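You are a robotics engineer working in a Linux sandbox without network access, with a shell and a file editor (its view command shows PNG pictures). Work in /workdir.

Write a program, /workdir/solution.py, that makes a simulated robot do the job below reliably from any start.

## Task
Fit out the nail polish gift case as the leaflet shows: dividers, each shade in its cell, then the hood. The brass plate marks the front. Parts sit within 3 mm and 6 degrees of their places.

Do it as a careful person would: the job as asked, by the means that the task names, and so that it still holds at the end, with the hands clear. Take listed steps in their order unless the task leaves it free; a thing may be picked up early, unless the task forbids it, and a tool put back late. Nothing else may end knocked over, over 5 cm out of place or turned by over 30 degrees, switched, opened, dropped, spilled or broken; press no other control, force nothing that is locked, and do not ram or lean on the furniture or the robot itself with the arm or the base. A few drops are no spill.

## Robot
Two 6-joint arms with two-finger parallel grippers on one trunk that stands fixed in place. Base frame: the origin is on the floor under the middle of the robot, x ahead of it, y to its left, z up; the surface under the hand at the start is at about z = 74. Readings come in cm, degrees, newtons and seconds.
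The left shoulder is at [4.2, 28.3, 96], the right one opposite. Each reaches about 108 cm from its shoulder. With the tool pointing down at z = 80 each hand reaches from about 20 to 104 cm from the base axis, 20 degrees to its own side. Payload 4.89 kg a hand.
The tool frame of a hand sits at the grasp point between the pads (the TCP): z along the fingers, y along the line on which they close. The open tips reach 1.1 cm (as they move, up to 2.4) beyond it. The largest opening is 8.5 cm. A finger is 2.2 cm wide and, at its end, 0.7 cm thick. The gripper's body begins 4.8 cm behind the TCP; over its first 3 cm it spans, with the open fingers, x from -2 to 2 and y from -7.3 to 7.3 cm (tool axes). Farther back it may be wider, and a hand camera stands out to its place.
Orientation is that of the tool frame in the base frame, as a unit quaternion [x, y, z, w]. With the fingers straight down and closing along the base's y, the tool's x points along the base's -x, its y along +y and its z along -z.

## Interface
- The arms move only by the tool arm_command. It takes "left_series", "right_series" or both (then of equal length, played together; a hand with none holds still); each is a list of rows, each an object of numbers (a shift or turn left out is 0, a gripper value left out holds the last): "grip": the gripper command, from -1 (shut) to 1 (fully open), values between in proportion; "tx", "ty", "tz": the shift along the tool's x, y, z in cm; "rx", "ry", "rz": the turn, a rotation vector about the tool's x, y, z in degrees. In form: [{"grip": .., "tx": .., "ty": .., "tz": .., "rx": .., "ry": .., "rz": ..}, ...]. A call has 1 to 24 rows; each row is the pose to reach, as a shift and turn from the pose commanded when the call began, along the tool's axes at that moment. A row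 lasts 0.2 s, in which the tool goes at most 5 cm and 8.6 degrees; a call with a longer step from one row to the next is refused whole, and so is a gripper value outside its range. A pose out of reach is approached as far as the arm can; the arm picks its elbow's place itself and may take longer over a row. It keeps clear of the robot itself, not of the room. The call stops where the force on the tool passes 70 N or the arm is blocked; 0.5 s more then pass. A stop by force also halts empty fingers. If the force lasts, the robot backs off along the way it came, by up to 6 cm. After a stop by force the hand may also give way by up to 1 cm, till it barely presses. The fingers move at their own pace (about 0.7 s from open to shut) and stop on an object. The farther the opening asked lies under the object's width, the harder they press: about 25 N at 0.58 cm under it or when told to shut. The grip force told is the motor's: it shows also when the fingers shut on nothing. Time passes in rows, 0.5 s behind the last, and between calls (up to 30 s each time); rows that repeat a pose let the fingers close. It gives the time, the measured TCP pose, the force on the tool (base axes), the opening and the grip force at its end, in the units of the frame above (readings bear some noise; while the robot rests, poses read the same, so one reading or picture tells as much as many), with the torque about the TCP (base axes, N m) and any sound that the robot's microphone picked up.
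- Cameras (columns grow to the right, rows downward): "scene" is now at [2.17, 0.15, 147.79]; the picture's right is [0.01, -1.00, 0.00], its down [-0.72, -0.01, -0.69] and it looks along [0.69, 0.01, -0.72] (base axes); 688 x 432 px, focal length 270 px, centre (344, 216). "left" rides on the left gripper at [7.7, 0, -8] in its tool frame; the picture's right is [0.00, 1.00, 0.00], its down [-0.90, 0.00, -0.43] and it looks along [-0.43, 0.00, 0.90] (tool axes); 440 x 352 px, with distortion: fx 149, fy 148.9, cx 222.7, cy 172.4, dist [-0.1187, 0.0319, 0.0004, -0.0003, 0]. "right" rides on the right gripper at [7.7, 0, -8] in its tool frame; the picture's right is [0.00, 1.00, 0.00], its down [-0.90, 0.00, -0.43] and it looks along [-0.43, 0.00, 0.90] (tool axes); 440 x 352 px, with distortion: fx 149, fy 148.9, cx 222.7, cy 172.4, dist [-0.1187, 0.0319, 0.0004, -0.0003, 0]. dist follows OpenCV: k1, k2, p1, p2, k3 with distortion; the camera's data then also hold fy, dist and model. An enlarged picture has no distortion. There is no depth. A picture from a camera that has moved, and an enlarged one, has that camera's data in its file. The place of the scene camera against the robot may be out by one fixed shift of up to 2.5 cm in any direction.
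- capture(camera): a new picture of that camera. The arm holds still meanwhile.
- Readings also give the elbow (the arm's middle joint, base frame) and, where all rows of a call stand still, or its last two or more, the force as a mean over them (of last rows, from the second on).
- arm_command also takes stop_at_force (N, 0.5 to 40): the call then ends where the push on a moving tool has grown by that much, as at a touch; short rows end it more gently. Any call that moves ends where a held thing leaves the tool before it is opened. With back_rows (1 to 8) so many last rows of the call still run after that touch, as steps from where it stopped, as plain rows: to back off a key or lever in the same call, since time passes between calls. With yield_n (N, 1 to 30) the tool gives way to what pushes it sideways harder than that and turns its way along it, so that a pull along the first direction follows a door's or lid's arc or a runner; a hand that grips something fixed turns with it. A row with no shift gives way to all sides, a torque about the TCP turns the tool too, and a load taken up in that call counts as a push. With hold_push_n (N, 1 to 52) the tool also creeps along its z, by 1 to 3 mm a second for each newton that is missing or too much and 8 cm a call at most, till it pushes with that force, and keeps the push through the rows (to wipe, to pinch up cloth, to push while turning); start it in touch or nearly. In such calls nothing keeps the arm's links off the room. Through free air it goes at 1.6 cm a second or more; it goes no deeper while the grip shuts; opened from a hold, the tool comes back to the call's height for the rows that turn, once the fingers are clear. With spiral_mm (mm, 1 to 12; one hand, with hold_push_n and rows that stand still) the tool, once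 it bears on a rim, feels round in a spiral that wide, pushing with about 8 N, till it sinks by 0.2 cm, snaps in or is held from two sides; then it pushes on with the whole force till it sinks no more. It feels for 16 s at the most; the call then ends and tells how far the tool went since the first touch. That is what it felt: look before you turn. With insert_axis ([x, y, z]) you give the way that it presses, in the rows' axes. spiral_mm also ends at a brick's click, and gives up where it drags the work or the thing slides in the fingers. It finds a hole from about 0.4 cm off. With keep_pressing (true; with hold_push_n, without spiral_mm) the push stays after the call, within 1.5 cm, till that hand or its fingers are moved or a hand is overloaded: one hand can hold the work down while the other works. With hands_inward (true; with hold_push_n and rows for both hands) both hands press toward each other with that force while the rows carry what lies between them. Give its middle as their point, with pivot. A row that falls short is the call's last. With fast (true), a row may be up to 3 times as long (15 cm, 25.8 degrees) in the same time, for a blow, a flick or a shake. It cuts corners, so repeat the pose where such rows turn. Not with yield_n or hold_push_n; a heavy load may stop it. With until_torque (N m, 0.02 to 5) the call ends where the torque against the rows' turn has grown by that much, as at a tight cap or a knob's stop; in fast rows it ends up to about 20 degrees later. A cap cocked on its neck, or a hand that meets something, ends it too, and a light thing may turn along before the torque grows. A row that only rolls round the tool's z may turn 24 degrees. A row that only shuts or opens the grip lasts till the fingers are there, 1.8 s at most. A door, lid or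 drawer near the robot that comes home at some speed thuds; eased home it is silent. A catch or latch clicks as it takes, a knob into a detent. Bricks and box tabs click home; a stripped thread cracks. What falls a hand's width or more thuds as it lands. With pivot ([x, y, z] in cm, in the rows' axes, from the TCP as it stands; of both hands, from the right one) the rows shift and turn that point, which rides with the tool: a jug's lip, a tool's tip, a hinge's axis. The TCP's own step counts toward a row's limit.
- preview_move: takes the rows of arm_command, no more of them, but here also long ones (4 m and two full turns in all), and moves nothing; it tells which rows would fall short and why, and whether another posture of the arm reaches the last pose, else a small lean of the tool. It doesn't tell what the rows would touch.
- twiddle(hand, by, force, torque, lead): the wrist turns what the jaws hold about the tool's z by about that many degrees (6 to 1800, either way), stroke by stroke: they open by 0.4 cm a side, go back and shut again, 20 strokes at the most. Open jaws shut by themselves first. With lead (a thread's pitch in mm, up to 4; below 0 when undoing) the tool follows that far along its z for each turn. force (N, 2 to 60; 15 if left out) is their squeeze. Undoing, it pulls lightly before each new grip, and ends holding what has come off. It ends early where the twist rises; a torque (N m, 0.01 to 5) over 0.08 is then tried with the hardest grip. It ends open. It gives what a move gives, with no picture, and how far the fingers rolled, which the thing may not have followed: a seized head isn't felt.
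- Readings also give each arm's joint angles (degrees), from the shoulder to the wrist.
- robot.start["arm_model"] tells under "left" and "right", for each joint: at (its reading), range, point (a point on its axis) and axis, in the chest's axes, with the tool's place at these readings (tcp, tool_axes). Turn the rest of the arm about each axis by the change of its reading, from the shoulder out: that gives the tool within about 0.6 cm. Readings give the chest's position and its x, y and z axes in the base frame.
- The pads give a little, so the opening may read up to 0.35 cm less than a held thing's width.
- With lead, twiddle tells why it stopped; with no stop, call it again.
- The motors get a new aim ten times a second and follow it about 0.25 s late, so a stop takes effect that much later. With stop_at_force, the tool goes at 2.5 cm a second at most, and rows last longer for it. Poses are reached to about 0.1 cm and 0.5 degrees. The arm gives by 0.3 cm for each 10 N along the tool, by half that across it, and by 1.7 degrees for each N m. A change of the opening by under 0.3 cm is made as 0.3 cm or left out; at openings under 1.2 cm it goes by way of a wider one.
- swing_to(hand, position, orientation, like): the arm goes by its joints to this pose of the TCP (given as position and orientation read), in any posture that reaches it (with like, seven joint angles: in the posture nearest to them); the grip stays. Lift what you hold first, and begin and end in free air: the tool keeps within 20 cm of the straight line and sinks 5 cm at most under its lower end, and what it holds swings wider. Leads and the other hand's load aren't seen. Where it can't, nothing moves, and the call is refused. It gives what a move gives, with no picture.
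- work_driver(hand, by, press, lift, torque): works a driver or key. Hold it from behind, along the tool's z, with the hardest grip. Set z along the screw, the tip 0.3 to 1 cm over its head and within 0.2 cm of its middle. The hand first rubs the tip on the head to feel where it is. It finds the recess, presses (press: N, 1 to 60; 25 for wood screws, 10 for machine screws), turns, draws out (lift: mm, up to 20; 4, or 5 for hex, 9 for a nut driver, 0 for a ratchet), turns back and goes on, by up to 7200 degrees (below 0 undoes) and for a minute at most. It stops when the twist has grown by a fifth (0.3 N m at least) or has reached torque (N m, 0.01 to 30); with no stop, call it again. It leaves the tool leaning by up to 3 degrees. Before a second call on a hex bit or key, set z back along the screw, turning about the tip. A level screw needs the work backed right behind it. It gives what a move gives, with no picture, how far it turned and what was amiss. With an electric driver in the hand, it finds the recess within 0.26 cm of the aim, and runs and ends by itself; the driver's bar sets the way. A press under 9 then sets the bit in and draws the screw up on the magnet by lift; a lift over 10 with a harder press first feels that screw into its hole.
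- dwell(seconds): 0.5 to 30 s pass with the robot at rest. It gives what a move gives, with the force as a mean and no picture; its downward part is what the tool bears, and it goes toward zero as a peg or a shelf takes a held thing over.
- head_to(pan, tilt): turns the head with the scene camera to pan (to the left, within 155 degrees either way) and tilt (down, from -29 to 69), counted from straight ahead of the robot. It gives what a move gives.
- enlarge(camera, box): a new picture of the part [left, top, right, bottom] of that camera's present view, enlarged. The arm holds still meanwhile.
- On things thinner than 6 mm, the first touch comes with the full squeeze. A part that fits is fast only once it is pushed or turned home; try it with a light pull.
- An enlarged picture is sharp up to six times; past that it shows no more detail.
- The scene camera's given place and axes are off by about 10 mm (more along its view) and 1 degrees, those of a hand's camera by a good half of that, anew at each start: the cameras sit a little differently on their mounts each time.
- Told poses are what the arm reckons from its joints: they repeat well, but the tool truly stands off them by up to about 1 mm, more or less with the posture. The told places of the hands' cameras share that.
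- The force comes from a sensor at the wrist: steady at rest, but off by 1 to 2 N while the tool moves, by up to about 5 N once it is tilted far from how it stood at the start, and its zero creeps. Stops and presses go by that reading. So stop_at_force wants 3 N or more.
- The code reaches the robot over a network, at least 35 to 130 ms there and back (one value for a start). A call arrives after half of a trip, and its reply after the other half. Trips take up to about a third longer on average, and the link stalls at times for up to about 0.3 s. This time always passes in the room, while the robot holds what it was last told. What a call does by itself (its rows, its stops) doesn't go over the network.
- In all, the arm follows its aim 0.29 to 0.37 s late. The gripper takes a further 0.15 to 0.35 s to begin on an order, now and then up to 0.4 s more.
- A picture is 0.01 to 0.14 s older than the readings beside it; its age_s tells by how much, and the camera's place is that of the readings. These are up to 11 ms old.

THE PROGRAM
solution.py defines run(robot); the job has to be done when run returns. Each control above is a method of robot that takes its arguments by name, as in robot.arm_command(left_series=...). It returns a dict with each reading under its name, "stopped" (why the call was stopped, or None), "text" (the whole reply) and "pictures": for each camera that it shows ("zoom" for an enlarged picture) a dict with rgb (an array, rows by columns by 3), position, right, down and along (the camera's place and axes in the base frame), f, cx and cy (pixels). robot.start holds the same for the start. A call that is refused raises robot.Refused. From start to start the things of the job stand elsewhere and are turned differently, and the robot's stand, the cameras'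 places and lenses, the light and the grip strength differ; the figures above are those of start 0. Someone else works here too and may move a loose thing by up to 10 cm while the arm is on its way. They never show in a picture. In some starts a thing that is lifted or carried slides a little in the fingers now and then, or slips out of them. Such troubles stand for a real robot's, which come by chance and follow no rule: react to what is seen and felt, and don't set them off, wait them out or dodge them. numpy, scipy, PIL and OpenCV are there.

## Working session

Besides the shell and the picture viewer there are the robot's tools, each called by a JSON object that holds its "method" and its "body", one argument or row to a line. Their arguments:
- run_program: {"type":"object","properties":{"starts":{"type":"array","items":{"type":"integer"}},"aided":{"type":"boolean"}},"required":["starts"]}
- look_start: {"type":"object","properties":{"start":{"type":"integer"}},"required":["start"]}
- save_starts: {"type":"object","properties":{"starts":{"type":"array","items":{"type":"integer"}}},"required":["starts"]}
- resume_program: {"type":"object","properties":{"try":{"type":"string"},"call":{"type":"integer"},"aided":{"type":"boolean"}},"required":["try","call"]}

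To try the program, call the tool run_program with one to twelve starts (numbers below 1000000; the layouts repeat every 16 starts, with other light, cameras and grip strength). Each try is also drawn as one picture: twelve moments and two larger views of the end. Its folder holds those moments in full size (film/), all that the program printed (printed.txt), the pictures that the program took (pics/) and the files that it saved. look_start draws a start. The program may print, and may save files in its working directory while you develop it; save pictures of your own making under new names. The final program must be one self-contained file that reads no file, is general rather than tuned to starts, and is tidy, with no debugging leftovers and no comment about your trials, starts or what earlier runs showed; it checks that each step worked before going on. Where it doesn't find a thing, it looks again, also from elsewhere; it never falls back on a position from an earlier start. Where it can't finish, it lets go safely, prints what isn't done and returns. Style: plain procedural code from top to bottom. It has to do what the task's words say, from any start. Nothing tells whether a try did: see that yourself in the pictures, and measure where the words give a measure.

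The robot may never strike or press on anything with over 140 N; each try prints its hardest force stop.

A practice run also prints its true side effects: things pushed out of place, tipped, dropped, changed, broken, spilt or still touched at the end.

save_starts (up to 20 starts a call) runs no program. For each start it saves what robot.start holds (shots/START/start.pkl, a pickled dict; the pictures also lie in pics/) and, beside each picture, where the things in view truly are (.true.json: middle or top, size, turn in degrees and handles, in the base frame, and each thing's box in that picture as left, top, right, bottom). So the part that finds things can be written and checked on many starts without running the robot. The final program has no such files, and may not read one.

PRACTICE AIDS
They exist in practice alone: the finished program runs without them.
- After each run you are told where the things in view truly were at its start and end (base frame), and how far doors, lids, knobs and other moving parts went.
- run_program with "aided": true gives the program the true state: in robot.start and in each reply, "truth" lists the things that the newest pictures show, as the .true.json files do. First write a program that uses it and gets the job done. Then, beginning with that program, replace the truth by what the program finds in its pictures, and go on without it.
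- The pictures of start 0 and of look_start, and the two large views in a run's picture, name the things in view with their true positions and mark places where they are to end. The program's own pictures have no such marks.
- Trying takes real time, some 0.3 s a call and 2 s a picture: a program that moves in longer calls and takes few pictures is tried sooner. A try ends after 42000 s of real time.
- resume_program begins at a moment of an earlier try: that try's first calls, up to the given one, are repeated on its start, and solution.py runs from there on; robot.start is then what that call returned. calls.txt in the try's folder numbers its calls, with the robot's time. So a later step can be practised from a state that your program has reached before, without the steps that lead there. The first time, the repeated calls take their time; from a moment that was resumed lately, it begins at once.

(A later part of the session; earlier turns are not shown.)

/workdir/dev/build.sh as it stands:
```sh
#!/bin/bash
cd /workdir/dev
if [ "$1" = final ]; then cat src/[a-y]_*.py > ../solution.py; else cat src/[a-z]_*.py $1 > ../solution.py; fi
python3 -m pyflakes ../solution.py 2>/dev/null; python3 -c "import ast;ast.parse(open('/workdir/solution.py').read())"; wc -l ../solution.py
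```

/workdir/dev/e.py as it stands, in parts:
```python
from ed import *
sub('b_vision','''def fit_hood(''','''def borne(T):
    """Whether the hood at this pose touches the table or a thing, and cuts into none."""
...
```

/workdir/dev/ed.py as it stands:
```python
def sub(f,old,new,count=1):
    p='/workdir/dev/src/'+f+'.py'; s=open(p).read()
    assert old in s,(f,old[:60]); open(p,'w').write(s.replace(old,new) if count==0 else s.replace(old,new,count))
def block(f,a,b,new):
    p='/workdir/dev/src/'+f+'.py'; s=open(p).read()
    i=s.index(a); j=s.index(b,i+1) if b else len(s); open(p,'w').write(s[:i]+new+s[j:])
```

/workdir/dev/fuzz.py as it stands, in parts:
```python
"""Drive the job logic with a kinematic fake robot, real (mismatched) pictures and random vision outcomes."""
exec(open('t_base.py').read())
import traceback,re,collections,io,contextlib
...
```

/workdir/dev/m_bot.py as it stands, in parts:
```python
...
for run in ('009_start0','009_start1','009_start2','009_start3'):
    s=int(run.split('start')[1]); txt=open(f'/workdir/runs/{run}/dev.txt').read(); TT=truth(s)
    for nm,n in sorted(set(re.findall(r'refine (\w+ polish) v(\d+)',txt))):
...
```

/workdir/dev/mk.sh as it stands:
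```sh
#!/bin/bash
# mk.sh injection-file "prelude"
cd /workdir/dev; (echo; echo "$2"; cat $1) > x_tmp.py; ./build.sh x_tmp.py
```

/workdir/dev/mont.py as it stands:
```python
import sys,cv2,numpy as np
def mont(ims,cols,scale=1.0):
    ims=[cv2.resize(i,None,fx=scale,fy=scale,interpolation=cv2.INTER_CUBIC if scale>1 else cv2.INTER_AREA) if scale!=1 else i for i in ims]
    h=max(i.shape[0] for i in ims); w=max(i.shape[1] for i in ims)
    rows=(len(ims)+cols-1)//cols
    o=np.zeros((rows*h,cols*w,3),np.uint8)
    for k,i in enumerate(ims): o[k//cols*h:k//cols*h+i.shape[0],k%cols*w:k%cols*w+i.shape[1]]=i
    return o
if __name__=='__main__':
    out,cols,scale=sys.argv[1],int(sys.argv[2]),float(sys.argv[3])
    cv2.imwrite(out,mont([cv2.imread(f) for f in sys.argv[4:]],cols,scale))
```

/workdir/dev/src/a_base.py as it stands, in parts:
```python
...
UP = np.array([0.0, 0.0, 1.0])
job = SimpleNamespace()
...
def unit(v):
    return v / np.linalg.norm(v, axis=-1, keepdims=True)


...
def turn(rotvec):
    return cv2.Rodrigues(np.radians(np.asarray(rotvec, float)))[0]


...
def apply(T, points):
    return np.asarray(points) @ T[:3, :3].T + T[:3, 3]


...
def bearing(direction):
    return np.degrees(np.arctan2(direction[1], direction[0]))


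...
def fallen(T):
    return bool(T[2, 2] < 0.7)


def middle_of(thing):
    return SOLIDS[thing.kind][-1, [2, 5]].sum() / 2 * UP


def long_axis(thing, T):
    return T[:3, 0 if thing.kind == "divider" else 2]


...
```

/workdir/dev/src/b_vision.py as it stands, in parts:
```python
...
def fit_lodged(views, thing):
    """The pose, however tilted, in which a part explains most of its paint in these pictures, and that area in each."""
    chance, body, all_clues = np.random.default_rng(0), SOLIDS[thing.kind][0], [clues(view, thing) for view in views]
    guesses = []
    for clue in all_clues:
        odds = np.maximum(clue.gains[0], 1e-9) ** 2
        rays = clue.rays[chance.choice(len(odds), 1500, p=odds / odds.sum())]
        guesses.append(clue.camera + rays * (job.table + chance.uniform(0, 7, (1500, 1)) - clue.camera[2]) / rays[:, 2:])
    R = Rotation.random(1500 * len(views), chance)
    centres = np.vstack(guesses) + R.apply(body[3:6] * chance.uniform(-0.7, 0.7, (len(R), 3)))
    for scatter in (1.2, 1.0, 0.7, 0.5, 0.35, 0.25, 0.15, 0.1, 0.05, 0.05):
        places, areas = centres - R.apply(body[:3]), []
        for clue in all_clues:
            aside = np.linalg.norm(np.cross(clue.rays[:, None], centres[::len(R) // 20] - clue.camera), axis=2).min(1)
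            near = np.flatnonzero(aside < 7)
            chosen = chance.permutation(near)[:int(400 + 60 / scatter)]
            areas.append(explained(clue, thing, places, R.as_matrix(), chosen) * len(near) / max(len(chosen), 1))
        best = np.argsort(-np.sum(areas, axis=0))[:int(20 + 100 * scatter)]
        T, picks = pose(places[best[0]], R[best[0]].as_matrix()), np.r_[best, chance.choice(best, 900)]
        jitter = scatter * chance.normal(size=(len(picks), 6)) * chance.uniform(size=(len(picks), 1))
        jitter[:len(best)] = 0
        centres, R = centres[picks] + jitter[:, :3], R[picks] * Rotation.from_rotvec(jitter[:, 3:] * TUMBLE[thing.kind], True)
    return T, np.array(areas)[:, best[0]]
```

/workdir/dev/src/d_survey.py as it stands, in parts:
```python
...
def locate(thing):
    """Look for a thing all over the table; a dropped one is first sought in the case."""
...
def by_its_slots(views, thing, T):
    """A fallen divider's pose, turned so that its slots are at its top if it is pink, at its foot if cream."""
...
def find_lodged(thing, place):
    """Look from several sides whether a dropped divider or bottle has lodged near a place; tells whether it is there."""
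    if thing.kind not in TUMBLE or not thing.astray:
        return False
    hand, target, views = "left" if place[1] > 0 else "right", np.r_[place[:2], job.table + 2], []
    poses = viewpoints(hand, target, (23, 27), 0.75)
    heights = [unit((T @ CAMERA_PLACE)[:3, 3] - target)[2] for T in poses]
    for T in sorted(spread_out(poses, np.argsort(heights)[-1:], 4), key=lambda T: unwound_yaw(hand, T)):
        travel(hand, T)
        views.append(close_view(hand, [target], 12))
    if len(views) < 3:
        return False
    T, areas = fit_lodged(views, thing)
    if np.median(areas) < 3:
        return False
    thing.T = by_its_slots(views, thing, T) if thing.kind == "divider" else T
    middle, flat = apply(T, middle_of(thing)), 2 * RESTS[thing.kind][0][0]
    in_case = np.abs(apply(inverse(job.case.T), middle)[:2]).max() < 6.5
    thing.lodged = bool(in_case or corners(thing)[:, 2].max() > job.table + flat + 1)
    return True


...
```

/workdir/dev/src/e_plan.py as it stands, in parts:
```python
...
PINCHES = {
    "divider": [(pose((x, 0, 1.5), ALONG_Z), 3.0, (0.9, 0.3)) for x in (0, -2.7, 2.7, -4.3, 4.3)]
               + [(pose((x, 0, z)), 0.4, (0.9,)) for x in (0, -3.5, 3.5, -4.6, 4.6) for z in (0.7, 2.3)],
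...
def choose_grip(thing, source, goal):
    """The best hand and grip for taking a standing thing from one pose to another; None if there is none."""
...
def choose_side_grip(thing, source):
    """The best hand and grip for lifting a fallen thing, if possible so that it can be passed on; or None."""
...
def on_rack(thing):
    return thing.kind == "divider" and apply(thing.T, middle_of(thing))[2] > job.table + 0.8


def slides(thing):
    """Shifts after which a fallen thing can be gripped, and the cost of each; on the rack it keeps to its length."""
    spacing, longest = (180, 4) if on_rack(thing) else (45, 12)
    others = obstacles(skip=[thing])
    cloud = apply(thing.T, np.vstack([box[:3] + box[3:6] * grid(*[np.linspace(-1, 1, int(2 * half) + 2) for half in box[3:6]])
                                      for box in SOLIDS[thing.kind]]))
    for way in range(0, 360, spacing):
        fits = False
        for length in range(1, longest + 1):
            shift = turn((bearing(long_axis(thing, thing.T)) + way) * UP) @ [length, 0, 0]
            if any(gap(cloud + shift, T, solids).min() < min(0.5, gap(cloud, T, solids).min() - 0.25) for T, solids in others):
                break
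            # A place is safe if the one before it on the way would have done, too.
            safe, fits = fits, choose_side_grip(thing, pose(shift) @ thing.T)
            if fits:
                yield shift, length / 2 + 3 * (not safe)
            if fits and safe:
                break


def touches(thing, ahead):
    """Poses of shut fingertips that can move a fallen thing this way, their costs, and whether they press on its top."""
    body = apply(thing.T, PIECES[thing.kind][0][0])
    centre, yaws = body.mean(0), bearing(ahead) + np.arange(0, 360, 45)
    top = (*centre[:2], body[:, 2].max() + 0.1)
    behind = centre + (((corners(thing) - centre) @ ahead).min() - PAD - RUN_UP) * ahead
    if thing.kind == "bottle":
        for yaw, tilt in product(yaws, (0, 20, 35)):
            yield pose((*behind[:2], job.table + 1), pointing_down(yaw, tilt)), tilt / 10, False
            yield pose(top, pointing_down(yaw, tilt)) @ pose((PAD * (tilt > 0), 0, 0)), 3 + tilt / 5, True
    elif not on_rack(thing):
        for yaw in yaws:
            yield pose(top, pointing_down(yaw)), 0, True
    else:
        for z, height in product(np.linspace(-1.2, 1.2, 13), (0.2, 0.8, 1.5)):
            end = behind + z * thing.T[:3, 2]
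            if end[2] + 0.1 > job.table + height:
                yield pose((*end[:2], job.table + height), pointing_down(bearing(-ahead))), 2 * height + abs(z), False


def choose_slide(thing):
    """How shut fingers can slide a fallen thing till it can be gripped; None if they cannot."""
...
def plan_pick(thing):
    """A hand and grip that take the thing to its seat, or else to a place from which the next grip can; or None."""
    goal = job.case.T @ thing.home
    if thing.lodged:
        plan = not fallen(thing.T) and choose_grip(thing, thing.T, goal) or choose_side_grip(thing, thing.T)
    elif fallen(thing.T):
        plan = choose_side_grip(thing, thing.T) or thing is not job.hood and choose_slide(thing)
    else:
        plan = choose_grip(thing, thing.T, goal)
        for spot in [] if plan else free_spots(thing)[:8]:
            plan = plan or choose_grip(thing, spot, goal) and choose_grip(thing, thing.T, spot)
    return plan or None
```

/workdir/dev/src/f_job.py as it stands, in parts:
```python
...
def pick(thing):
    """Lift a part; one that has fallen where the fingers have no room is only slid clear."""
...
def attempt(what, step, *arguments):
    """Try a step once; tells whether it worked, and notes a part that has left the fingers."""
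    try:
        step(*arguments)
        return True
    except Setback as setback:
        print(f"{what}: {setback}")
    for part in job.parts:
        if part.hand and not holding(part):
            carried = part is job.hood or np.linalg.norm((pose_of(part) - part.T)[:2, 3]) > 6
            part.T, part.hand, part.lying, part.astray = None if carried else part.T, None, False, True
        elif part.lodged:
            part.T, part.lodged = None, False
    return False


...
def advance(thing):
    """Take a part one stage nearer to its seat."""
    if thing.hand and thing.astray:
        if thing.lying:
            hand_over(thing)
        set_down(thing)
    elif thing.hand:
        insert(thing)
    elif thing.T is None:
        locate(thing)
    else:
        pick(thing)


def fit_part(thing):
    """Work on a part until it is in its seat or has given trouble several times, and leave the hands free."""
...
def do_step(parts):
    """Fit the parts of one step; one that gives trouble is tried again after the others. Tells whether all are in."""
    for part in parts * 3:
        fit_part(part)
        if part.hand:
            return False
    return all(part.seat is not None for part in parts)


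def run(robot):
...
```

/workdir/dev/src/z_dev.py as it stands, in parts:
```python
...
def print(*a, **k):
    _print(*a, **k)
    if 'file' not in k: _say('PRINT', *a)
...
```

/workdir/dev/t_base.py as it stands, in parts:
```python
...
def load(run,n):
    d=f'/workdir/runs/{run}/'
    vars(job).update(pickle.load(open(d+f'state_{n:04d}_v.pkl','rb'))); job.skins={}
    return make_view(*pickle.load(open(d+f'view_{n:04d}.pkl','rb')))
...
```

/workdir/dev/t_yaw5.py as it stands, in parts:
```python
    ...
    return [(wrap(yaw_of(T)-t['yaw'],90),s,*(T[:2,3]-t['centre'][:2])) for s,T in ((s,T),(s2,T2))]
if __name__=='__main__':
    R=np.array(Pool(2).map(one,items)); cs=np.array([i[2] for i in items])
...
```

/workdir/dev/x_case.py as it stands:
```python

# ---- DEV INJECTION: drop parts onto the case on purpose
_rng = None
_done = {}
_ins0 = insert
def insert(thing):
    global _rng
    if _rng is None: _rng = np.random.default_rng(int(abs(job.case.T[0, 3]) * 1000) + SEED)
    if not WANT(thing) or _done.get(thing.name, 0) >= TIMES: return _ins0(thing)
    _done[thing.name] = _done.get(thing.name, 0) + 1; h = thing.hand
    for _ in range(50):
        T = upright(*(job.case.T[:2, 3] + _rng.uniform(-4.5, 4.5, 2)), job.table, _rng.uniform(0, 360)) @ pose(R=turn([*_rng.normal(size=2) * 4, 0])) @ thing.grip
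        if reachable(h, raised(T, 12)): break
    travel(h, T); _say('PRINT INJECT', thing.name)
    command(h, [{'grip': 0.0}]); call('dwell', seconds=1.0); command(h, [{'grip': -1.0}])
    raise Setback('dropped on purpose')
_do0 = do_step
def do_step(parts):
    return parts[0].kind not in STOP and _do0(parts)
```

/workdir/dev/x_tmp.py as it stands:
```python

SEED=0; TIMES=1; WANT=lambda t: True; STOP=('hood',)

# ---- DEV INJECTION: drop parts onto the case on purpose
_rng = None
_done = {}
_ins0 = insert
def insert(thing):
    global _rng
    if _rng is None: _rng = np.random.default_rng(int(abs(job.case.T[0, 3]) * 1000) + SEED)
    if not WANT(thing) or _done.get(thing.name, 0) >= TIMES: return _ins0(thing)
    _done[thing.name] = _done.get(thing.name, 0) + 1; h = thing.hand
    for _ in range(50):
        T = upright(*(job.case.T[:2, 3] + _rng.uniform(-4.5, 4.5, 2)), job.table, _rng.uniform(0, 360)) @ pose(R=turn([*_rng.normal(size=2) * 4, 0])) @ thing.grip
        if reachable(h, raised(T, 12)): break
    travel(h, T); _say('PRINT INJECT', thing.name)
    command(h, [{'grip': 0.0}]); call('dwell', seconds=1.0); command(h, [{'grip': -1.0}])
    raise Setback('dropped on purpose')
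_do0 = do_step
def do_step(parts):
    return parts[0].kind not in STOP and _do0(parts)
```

```bash
cd /workdir; for s in 62 66; do grep -E "PRINT|LODGED|HOME|MISS" runs/034_start$s/dev.txt | grep -v "INJECT\|on purpose" | cut -c1-150 | sed 's/\[[0-9, ]*\] \[/[/' | head -50; echo; done
```

```text
[69 t134] LODGED back pink divider [30.75 32.06 28.23 28.98] [64.77 -6.47 76.27] err 0.18 tilt 90 94
[124 t273] HOME back pink divider [ 0.05 -0.08 -0.06]
[149 t321] LODGED front pink divider [24.24 31.24 29.55 32.28] [64.93 -7.26 76.34] err 0.25 tilt 90 90
[150 t328] PRINT front pink divider: no hand can take it from where it is
[162 t350] LODGED front pink divider [23.64 30.58 29.22 25.06] [64.97 -7.25 76.32] err 0.23 tilt 90 90
[163 t357] PRINT front pink divider: no hand can take it from where it is
[171 t374] LODGED front pink divider [31.5  30.89 31.91 30.85] [64.96 -7.29 76.32] err 0.24 tilt 91 90
[172 t381] PRINT front pink divider: no hand can take it from where it is
[180 t398] LODGED front pink divider [31.4  29.29 31.19 30.04] [64.97 -7.27 76.3 ] err 0.21 tilt 90 90
[181 t405] PRINT front pink divider: no hand can take it from where it is
[189 t422] LODGED front pink divider [29.98 30.11 29.88 27.68] [64.99 -7.27 76.34] err 0.25 tilt 93 90
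[190 t429] PRINT front pink divider: no hand can take it from where it is
[202 t450] LODGED front pink divider [31.25 30.56 31.14 26.97] [64.99 -7.28 76.32] err 0.23 tilt 88 90
[203 t458] PRINT front pink divider: no hand can take it from where it is
[211 t474] LODGED front pink divider [30.33 29.97 32.85 25.91] [64.98 -7.27 76.32] err 0.23 tilt 90 90
[212 t481] PRINT front pink divider: no hand can take it from where it is
[220 t498] LODGED front pink divider [28.56 30.14 30.62 18.11] [65.01 -7.24 76.34] err 0.24 tilt 90 90
[221 t505] PRINT front pink divider: no hand can take it from where it is
[229 t521] LODGED front pink divider [24.64 30.86 30.   25.  ] [64.98 -7.28 76.38] err 0.29 tilt 89 90
[230 t529] PRINT front pink divider: no hand can take it from where it is
[242 t550] LODGED front pink divider [23.21 29.7  31.7  28.12] [65.   -7.27 76.32] err 0.23 tilt 91 90
[243 t557] PRINT front pink divider: no hand can take it from where it is
[251 t574] LODGED front pink divider [29.64 29.87 30.5  30.49] [64.99 -7.31 76.27] err 0.2 tilt 91 90
[252 t581] PRINT front pink divider: no hand can take it from where it is
[253 t585] PRINT Not done: front pink divider, left cream divider, right cream divider, yellow polish, orange polish, red polish, green polish, white 

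[71 t137] LODGED back pink divider [27.45 25.19 27.14 29.51] [75.36 -0.19 75.09] err 0.29 tilt 92 90
[74 t152] PRINT back pink divider: no hand can take it from where it is
[86 t173] LODGED back pink divider [29.08 28.57 26.11 30.8 ] [75.31 -0.2  74.95] err 0.18 tilt 92 90
[89 t187] PRINT back pink divider: no hand can take it from where it is
[98 t208] LODGED back pink divider [28.74 26.34 25.63 30.28] [75.37 -0.22 74.97] err 0.17 tilt 95 90
[101 t222] PRINT back pink divider: no hand can take it from where it is
[123 t264] LODGED front pink divider [29.52 32.41 28.28 31.91] [76.79 -2.18 76.68] err 0.18 tilt 92 86
[166 t368] HOME front pink divider [0.02 0.05 0.73]
[178 t393] LODGED back pink divider [26.11 21.24 22.75 26.23] [75.28 -0.16 75.09] err 0.32 tilt 94 90
[181 t407] PRINT back pink divider: no hand can take it from where it is
[190 t427] LODGED back pink divider [25.69 20.02 23.78 26.92] [75.34 -0.25 75.24] err 0.45 tilt 85 90
[193 t441] PRINT back pink divider: no hand can take it from where it is
[205 t463] LODGED back pink divider [24.08 20.62 23.24 26.09] [75.32 -0.22 75.06] err 0.27 tilt 105 90
[208 t477] PRINT back pink divider: no hand can take it from where it is
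[217 t498] LODGED back pink divider [24.86 20.64 22.02 25.43] [75.31 -0.19 74.99] err 0.21 tilt 93 90
[220 t512] PRINT back pink divider: no hand can take it from where it is
[229 t532] LODGED back pink divider [23.85 21.03 23.62 25.47] [75.3  -0.2  75.28] err 0.49 tilt 92 90
[232 t547] PRINT back pink divider: no hand can take it from where it is
[241 t567] LODGED back pink divider [25.28 20.73 22.66 26.01] [75.35 -0.2  75.09] err 0.29 tilt 88 90
[244 t581] PRINT back pink divider: no hand can take it from where it is
[256 t603] LODGED back pink divider [24.15 20.14 22.47 27.23] [75.36 -0.18 75.08] err 0.28 tilt 93 90
[259 t617] PRINT back pink divider: no hand can take it from where it is
[268 t638] LODGED back pink divider [24.32 20.14 23.5  26.36] [75.32 -0.18 75.14] err 0.35 tilt 78 90
[271 t652] PRINT back pink divider: no hand can take it from where it is
[272 t657] PRINT Not done: back pink divider, left cream divider, right cream divider, yellow polish, orange polish, red polish, green polish, white p
```

```bash
cd /workdir/dev; python3 - <<'E'
from ed import *
sub('e_plan','3.0, (0.9, 0.3)) for x','3.0, (0.9, 0.4, -0.1)) for x')
sub('e_plan','''    return thing.kind == "divider" and apply''','''    return thing.kind == "divider" and not thing.lodged and apply''')
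sub('e_plan','''    spacing, longest = (180, 4) if on_rack(thing) else (45, 12)
''','''    spacing, longest = (180, 4) if on_rack(thing) else (45, 4 if thing.lodged else 12)
    along, normal = long_axis(thing, thing.T), thing.T[:3, 1] if thing.lodged else UP
''')
sub('e_plan','''            shift = turn((bearing(long_axis(thing, thing.T)) + way) * UP) @ [length, 0, 0]
''','''            shift = turn(way * normal) @ unit(along - (along @ normal) * normal) * length
''')
sub('e_plan','''    top = (*centre[:2], body[:, 2].max() + 0.1)
''','''    top = centre + 0.8 * UP if thing.lodged else (*centre[:2], body[:, 2].max() + 0.1)
''')
sub('e_plan','''        plan = not fallen(thing.T) and choose_grip(thing, thing.T, goal) or choose_side_grip(thing, thing.T)
''','''        plan = (not fallen(thing.T) and choose_grip(thing, thing.T, goal) or choose_side_grip(thing, thing.T)
                or thing.kind == "divider" and abs(thing.T[2, 1]) > 0.85 and choose_slide(thing))
''')
sub('f_job','''        elif part.lodged:
            part.T, part.lodged = None, False
''','')
sub('f_job','''    elif thing.T is None:
        locate(thing)
    else:
        pick(thing)
''','''    else:
        if thing.T is None or (thing.lodged and not find_lodged(thing, apply(thing.T, middle_of(thing)))):
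            locate(thing)
        pick(thing)
''')
sub('d_survey','''    if np.median(areas) < 3:
        return False
''','''    if np.median(areas) < 3:
        thing.lodged = False
        return False
''')
sub('f_job','''        fit_part(part)
        if part.hand:
            return False
''','''        fit_part(part)
        if part.lodged:
            fit_part(part)
        if part.hand or part.lodged:
            return False
''')
E
cat > t_lp.py <<'E'
exec(open('t_base.py').read())
def state(run,n):
    vars(job).update(pickle.load(open(sorted(glob.glob(f'/workdir/runs/{run}/state_*_part.pkl'))[n],'rb'))); job.skins={}
def replay(run,ns,name):
    views=[load(run,n) for n in ns]; th=job.things[name]; t=time.time(); T,a=fit_lodged(views,th)
    th.T=by_its_slots(views,th,T) if th.kind=='divider' else T; th.lodged=True; t1=time.time(); p=plan_pick(th)
    print(run,ns[0],a,apply(T,middle_of(th)),round(t1-t,1),round(time.time()-t1,1),p and (p.hand,p.take[:3,3],p.take[:3,2],p.width,p.stroke,round(p.cost,1)))
    return views,th,p
if __name__=='__main__':
    import re
    for run in sys.argv[1:]:
        t=open(f'/workdir/runs/{run}/dev.txt').read()
        for name,ns in re.findall(r'LODGED (.*?) (\[[\d, ]*\])',t)[:5]: replay(run,eval(ns),name)
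E
OMP_NUM_THREADS=1 python3 t_lp.py 034_start62 034_start66
```

```text
034_start62 63 [30.75 32.06 28.23 28.98] [64.77 -6.47 76.27] 2.3 0.8 ('right', array([64.78, -6.49, 77.69]), array([-0.01,  0.01, -1.  ]), 3.0, None, np.float64(-0.7))
034_start62 143 [24.24 31.24 29.55 32.28] [64.93 -7.26 76.34] 2.1 4.8 ('right', array([64.93, -7.26, 79.51]), array([ 0.,  0., -1.]), 0, array([ 1.93, -0.4 ,  0.35]), np.float64(-1.8))
034_start62 156 [23.64 30.58 29.22 25.06] [64.97 -7.25 76.32] 1.8 4.8 ('right', array([64.97, -7.25, 79.49]), array([ 0.,  0., -1.]), 0, array([ 1.94, -0.39,  0.31]), np.float64(-1.8))
034_start62 165 [31.5  30.89 31.91 30.85] [64.96 -7.29 76.32] 2.0 4.8 ('right', array([64.96, -7.29, 79.49]), array([ 0.,  0., -1.]), 0, array([ 1.93, -0.41,  0.31]), np.float64(-1.8))
034_start62 174 [31.4  29.29 31.19 30.04] [64.97 -7.27 76.3 ] 2.1 4.7 ('right', array([64.97, -7.27, 79.46]), array([ 0.,  0., -1.]), 0, array([ 1.93, -0.4 ,  0.36]), np.float64(-1.8))
034_start66 65 [27.45 25.19 27.14 29.51] [75.36 -0.19 75.09] 2.0 0.6 ('right', array([74.96,  0.3 , 77.43]), array([ 0.16, -0.2 , -0.97]), 3.0, None, np.float64(0.6))
034_start66 80 [29.08 28.57 26.11 30.8 ] [75.31 -0.2  74.95] 1.9 0.6 ('right', array([74.84,  0.14, 77.31]), array([ 0.2 , -0.14, -0.97]), 3.0, None, np.float64(0.5))
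034_start66 92 [28.74 26.34 25.63 30.28] [75.37 -0.22 74.97] 2.0 0.7 ('right', array([75.28, -0.44, 77.39]), array([ 0.04,  0.09, -1.  ]), 3.0, None, np.float64(0.4))
034_start66 117 [29.52 32.41 28.28 31.91] [76.79 -2.18 76.68] 1.8 1.1 ('right', array([76.87, -2.22, 78.11]), array([-0.05,  0.03, -1.  ]), 3.0, None, np.float64(-0.5))
034_start66 172 [26.11 21.24 22.75 26.23] [75.28 -0.16 75.09] 1.9 1.0 None
```

```bash
cd /workdir/dev; python3 - <<'E'
from ed import *
sub('b_vision','''        best = np.argsort(-np.sum(areas, axis=0))[:int(20 + 100 * scatter)]
''','''        # A thing at rest mostly has one level edge.
        askew = np.minimum(np.abs(R.as_matrix()[:, 2]).min(1), 0.25)
        best = np.argsort(20 * askew - np.sum(areas, axis=0))[:int(20 + 100 * scatter)]
''')
E
sed -i 's/print(run,ns\[0\],a,apply(T,middle_of(th)),round(t1-t,1).*/print(run,ns[0],a,apply(T,middle_of(th)),T[2,:3],p and (p.hand,p.take[:3,2],p.width,p.stroke))/' t_lp.py; OMP_NUM_THREADS=1 python3 t_lp.py 034_start62 034_start66 | cut -c1-150; ./mk.sh x_case.py "SEED=0; TIMES=1; WANT=lambda t: True; STOP=('hood',)"
cat > sl.sh <<'E'
#!/bin/bash
for d in /workdir/runs/$1_start*; do echo "== $(basename $d)"; grep -E "PRINT|LODGED|MISS|SCORE|stroke \[" $d/dev.txt | grep -v "INJECT\|on purpose\|straightened" | sed 's/\[[0-9, ]*\] \[/[/; s/ t[0-9]*\]/]/; s/  */ /g; s/plan \(.*\) \(left\|right\) .*stroke/slide \1/' | cut -c1-130 | head -${2:-30}; done
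E
chmod +x sl.sh
```

```text
034_start62 63 [30.73 33.05 27.7  26.7 ] [64.71 -6.51 76.39] [0.26 0.96 0.  ] ('right', array([ 0.  , -0.01, -1.  ]), 3.0, None)
034_start62 143 [24.64 30.02 29.93 31.18] [64.98 -7.26 76.26] [0.22 0.98 0.  ] ('right', array([ 0.,  0., -1.]), 0, array([ 1.94, -0.39,  0.31]))
034_start62 156 [23.91 30.8  30.57 26.48] [64.98 -7.27 76.35] [-0.23 -0.97  0.  ] ('right', array([ 0.,  0., -1.]), 0, array([ 1.93, -0.4 ,  0.33]))
034_start62 165 [32.11 31.17 31.25 31.  ] [64.97 -7.27 76.32] [-0.23 -0.97 -0.  ] ('right', array([ 0.,  0., -1.]), 0, array([ 1.93, -0.4 ,  0.33]))
034_start62 174 [31.17 30.3  30.45 29.67] [65.01 -7.26 76.35] [ 0.24  0.97 -0.01] ('right', array([ 0.,  0., -1.]), 0, array([ 1.93, -0.4 ,  0.33]))
034_start66 65 [28.92 26.34 26.33 28.96] [75.32 -0.21 75.  ] [-0.01  1.   -0.06] ('right', array([ 0.03,  0.05, -1.  ]), 3.0, None)
034_start66 80 [28.84 24.46 26.1  28.86] [75.34 -0.22 75.02] [ 0.   -0.99  0.16] ('right', array([ 0.11,  0.11, -0.99]), 3.0, None)
034_start66 92 [29.2  25.81 25.17 29.34] [75.38 -0.2  75.06] [ 0.01 -0.99 -0.11] ('right', array([-0.06, -0.09, -0.99]), 3.0, None)
034_start66 117 [29.48 32.56 27.61 35.16] [76.71 -2.2  76.74] [-0.21 -0.98 -0.  ] ('right', array([-0.02,  0.05, -1.  ]), 3.0, None)
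034_start66 172 [25.2  20.52 21.57 26.79] [75.33 -0.21 75.36] [ 0.07 -1.   -0.  ] None
2146 ../solution.py
```

{"method": "run_program", "body": {
  "starts": [62,66],
  "aided": true
}}

```text
start 62: the program ran to its end; ended at 461 s after 205 calls; force stops 0; side effects: none; picture: runs/035_start62/film.png
truly, at the start (base frame, cm): gift case middle [64.2, -6.3, 75.6], turned 29.0 degrees; pink divider middle [70.5, -27.0, 76.1], turned -90.0 degrees; pink divider middle [74.5, -27.0, 76.1], turned -90.0 degrees; cream divider middle [78.5, -27.0, 76.1], turned -90.0 degrees; cream divider middle [82.5, -27.0, 76.1], turned -90.0 degrees; red polish bottle middle [78.3, -12.4, 77.7], turned -153.0 degrees; orange polish bottle middle [69.8, 26.2, 77.7], turned -105.0 degrees; yellow polish bottle middle [78.8, 7.8, 77.7], turned -71.0 degrees; pink polish bottle middle [79.8, 1.0, 77.7], turned 41.0 degrees; white polish bottle middle [77.6, 14.5, 77.7], turned -27.0 degrees; green polish bottle middle [91.0, -3.7, 77.7], turned -76.0 degrees; purple polish bottle middle [89.1, -11.5, 77.7], turned 21.0 degrees; blue polish bottle middle [81.1, -6.0, 77.7], turned -69.0 degrees; teal polish bottle middle [53.4, 9.4, 77.7], turned 156.0 degrees; clear hood middle [72.4, -46.1, 78.4], turned -136.0 degrees
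truly, at the end (base frame, cm): gift case middle [64.1, -6.3, 75.6], turned 29.0 degrees; pink divider middle [63.2, -4.8, 76.1], turned 29.0 degrees; pink divider middle [64.9, -7.7, 76.0], turned 2.0 degrees; cream divider middle [78.5, -27.0, 76.1], turned -90.0 degrees; cream divider middle [82.5, -27.0, 76.1], turned -90.0 degrees; red polish bottle middle [78.3, -12.4, 77.7], turned -153.0 degrees; orange polish bottle middle [69.8, 26.2, 77.7], turned -105.0 degrees; yellow polish bottle middle [78.8, 7.8, 77.7], turned -71.0 degrees; pink polish bottle middle [79.8, 1.0, 77.7], turned 41.0 degrees; white polish bottle middle [77.6, 14.5, 77.7], turned -27.0 degrees; green polish bottle middle [91.0, -3.7, 77.7], turned -76.0 degrees; purple polish bottle middle [89.1, -11.5, 77.7], turned 21.0 degrees; blue polish bottle middle [81.1, -6.0, 77.7], turned -69.0 degrees; teal polish bottle middle [53.4, 9.4, 77.7], turned 156.0 degrees; clear hood middle [72.4, -46.1, 78.4], turned -136.0 degrees
back pink divider: dropped on purpose
front pink divider: dropped on purpose
front pink divider: no hand can take it from where it is
front pink divider: no hand can take it from where it is
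front pink divider: no hand can take it from where it is
front pink divider: no hand can take it from where it is
front pink divider: no hand can take it from where it is
front pink divider: no hand can take it from where it is
front pink divider: no hand can take it from where it is
Not done: front pink divider, left cream divider, right cream divider, yellow polish, orange polish, red polish, green polish, white polish, pink polish, teal polish, blue polish, purple polish, hood

start 66: the program ran to its end; ended at 736 s after 340 calls; force stops 0; side effects: none; picture: runs/035_start66/film.png
truly, at the start (base frame, cm): gift case middle [75.7, -0.2, 75.6], turned 98.0 degrees; pink divider middle [75.5, -17.0, 76.1], turned -90.0 degrees; pink divider middle [79.5, -17.0, 76.1], turned -90.0 degrees; cream divider middle [83.5, -17.0, 76.1], turned -90.0 degrees; cream divider middle [87.5, -17.0, 76.1], turned -90.0 degrees; red polish bottle middle [74.8, 14.2, 77.7], turned 18.0 degrees; orange polish bottle middle [85.9, 19.1, 77.7], turned -4.0 degrees; yellow polish bottle middle [68.5, -21.3, 77.7], turned -100.0 degrees; pink polish bottle middle [90.3, -1.5, 77.7], turned 100.0 degrees; white polish bottle middle [89.9, 9.3, 77.7], turned -70.0 degrees; green polish bottle middle [61.9, 16.1, 77.7], turned -7.0 degrees; purple polish bottle middle [67.5, 32.3, 77.7], turned 11.0 degrees; blue polish bottle middle [76.7, 32.0, 77.7], turned -177.0 degrees; teal polish bottle middle [94.5, 25.2, 77.7], turned 84.0 degrees; clear hood middle [79.4, -33.7, 78.4], turned 156.0 degrees
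truly, at the end (base frame, cm): gift case middle [75.7, -0.1, 75.6], turned 98.0 degrees; pink divider middle [73.9, -0.3, 76.1], turned -82.0 degrees; pink divider middle [77.5, 0.2, 76.1], turned -82.0 degrees; cream divider middle [83.5, -17.0, 76.1], turned -90.0 degrees; cream divider middle [76.6, -0.4, 77.1], turned 113.0 degrees; red polish bottle middle [74.8, 14.2, 77.7], turned 18.0 degrees; orange polish bottle middle [85.9, 19.1, 77.7], turned -4.0 degrees; yellow polish bottle middle [68.5, -21.3, 77.7], turned -100.0 degrees; pink polish bottle middle [90.3, -1.5, 77.7], turned 100.0 degrees; white polish bottle middle [89.9, 9.3, 77.7], turned -70.0 degrees; green polish bottle middle [61.9, 16.1, 77.7], turned -7.0 degrees; purple polish bottle middle [67.5, 32.3, 77.7], turned 11.0 degrees; blue polish bottle middle [76.7, 32.0, 77.7], turned -177.0 degrees; teal polish bottle middle [94.5, 25.2, 77.7], turned 84.0 degrees; clear hood middle [79.4, -33.7, 78.4], turned 156.0 degrees
back pink divider: dropped on purpose
front pink divider: dropped on purpose
front pink divider: the right hand was stopped: stopped in row 21 (right hand): the held thing left the tool; the commanded pose is now the measured one
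front pink divider: it has slipped out of the fingers
left cream divider: dropped on purpose
left cream divider: no hand can take it from where it is
left cream divider: no hand can take it from where it is
left cream divider: no hand can take it from where it is
left cream divider: no hand can take it from where it is
left cream divider: no hand can take it from where it is
left cream divider: no hand can take it from where it is
left cream divider: no hand can take it from where it is
Not done: left cream divider, right cream divider, yellow polish, orange polish, red polish, green polish, white polish, pink polish, teal polish, blue polish, purple polish, hood
```

```bash
cd /workdir; dev/sl.sh 035
```

```text
== 035_start62
[69] LODGED back pink divider [30.59 32.12 28.81 31.67] [63.94 -8.21 76.4 ] err 0.12 tilt 90 82
[136] LODGED front pink divider [23.05 10. 22.52 18.21] [64.87 -7.73 76.11] err 0.12 tilt 30 27
[137] PRINT front pink divider: no hand can take it from where it is
[149] LODGED front pink divider [17.06 23.46 23.22 5.68] [64.88 -7.78 76.24] err 0.25 tilt 27 27
[150] PRINT front pink divider: no hand can take it from where it is
[159] LODGED front pink divider [16.75 22.58 24.5 6.16] [64.94 -7.81 76.24] err 0.26 tilt 152 27
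[160] PRINT front pink divider: no hand can take it from where it is
[169] LODGED front pink divider [17.37 22.63 24.37 3.77] [64.64 -7.77 76.09] err 0.28 tilt 153 27
[170] PRINT front pink divider: no hand can take it from where it is
[179] LODGED front pink divider [ 5.5 23.74 15.62 17.79] [65.04 -7.72 76.07] err 0.16 tilt 151 27
[180] PRINT front pink divider: no hand can take it from where it is
[192] LODGED front pink divider [17.44 22.96 25.59 4.8 ] [65. -7.78 76.21] err 0.24 tilt 151 27
[193] PRINT front pink divider: no hand can take it from where it is
[202] LODGED front pink divider [16.71 20.59 22.39 4.94] [64.75 -7.79 76.1 ] err 0.2 tilt 152 27
[203] PRINT front pink divider: no hand can take it from where it is
[204] PRINT Not done: front pink divider, left cream divider, right cream divider, yellow polish, orange polish, red polish, green
[204] SCORE (40.72, 15, 'hood') (0.23, 54, 'front pink divider') []
== 035_start66
[71] LODGED back pink divider [32.44 27.44 29.18 32.55] [74.17 0.08 76.2 ] err 0.09 tilt 90 90
[152] LODGED front pink divider [30.18 19.21 29.58 29.78] [75.51 2.12 77.01] err 0.02 tilt 90 90
[161] PRINT front pink divider: the right hand was stopped: stopped in row 21 (right hand): the held thing left the tool; the comm
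[173] LODGED front pink divider [0.51 0. 0. 0. ] [53.3 11.53 74.78] err 3.37 tilt 20 90
[191] PRINT front pink divider: it has slipped out of the fingers
[200] LODGED front pink divider [25.95 0. 19.44 0.88] [59.95 0.21 74.33] err 0.14 tilt 93 90
[271] LODGED left cream divider [25.29 28.63 23.54 23.48] [76.57 -0.46 77.07] err 0.08 tilt 129 50
[272] PRINT left cream divider: no hand can take it from where it is
[284] LODGED left cream divider [23.73 26.87 27.27 26.7 ] [76.6 -0.47 77.15] err 0.09 tilt 131 50
[285] PRINT left cream divider: no hand can take it from where it is
[293] LODGED left cream divider [17.66 29.56 19.67 24.11] [76.55 -0.44 77.02] err 0.1 tilt 51 50
[295] PRINT left cream divider: no hand can take it from where it is
[303] LODGED left cream divider [14.39 29.67 21.95 24.2 ] [76.55 -0.41 77.01] err 0.1 tilt 130 50
[304] PRINT left cream divider: no hand can take it from where it is
[313] LODGED left cream divider [25.45 25.38 27.83 25.29] [76.61 -0.45 77.1 ] err 0.05 tilt 130 50
[314] PRINT left cream divider: no hand can take it from where it is
[326] LODGED left cream divider [18.65 29.64 17.55 24.58] [76.56 -0.44 77.02] err 0.1 tilt 52 50
[328] PRINT left cream divider: no hand can take it from where it is
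[337] LODGED left cream divider [25.51 25.27 25.81 25.9 ] [76.59 -0.41 77.08] err 0.03 tilt 130 50
[338] PRINT left cream divider: no hand can take it from where it is
[339] PRINT Not done: left cream divider, right cream divider, yellow polish, orange polish, red polish, green polish, white polis
[339] SCORE (37.59, 3, 'purple polish') (1.92, 65, 'left cream divider') []
```

```bash
cd /workdir/dev; ls; wc -l src/*.py; ls ../runs | tail -20; cat build.sh; cat mk.sh; cat sl.sh; cat summ.sh
```

```text
a.png
b.png
bench.py
bottle.png
build.sh
c.png
case.png
casez.png
cov.py
e.py
ed.py
f1.txt
f2.txt
fingers.png
fuzz.py
h1.py
held.pkl
held_fit.pkl
hit1.pkl
hit11.pkl
hit12.pkl
hit2.pkl
hit3.pkl
hood.png
lib0.py
m0.png
m1.png
m2.png
m3.png
m_bot.py
m_case.py
m_case2.py
m_col.py
m_edges.py
m_hood.py
m_rest.py
meas.py
mk.sh
mont.py
rack.png
rel.py
seat_fit.pkl
sl.sh
src
src_010
src_013
src_014
src_018
src_021
src_027
src_032
starts.txt
summ.sh
t.py
t1.py
t_base.py
t_div2.py
t_fall.py
t_held.py
t_hood2.py
t_lp.py
t_shade.py
t_yaw.py
t_yaw2.py
t_yaw3.py
t_yaw4.py
t_yaw5.py
tw.pkl
x_bot.py
x_case.npy
x_case.py
x_drop.py
x_flip.py
x_hood.py
x_on.py
x_small.py
x_tmp.py
x_twist.py
   330 src/a_base.py
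   529 src/b_vision.py
   163 src/c_motion.py
   346 src/d_survey.py
   263 src/e_plan.py
   379 src/f_job.py
   115 src/z_dev.py
  2125 total
029_start61
030_start46
031_start46
032_start61
032_start62
032_start63
032_start64
032_start65
032_start66
032_start67
032_start68
032_start69
032_start70
032_start71
032_start72
033_start62
034_start62
034_start66
035_start62
035_start66
#!/bin/bash
cd /workdir/dev
if [ "$1" = final ]; then cat src/[a-y]_*.py > ../solution.py; else cat src/[a-z]_*.py $1 > ../solution.py; fi
python3 -m pyflakes ../solution.py 2>/dev/null; python3 -c "import ast;ast.parse(open('/workdir/solution.py').read())"; wc -l ../solution.py
#!/bin/bash
# mk.sh injection-file "prelude"
cd /workdir/dev; (echo; echo "$2"; cat $1) > x_tmp.py; ./build.sh x_tmp.py
#!/bin/bash
for d in /workdir/runs/$1_start*; do echo "== $(basename $d)"; grep -E "PRINT|LODGED|MISS|SCORE|stroke \[" $d/dev.txt | grep -v "INJECT\|on purpose\|straightened" | sed 's/\[[0-9, ]*\] \[/[/; s/ t[0-9]*\]/]/; s/  */ /g; s/plan \(.*\) \(left\|right\) .*stroke/slide \1/' | cut -c1-130 | head -${2:-30}; done
#!/bin/bash
for d in /workdir/runs/$1_start*; do echo "== $(basename $d) $(tail -1 $d/dev.txt | cut -c1-130)"; grep -E "PRINT|MISS|DOWN|STOP.*(force|block)|TRUE moved" $d/dev.txt | grep -v "fitted out" | grep -vE "STOP.*(touch|grown|as was asked)" | grep -v "TRUE moved" | cut -c1-170 | head -${2:-20}; done
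```

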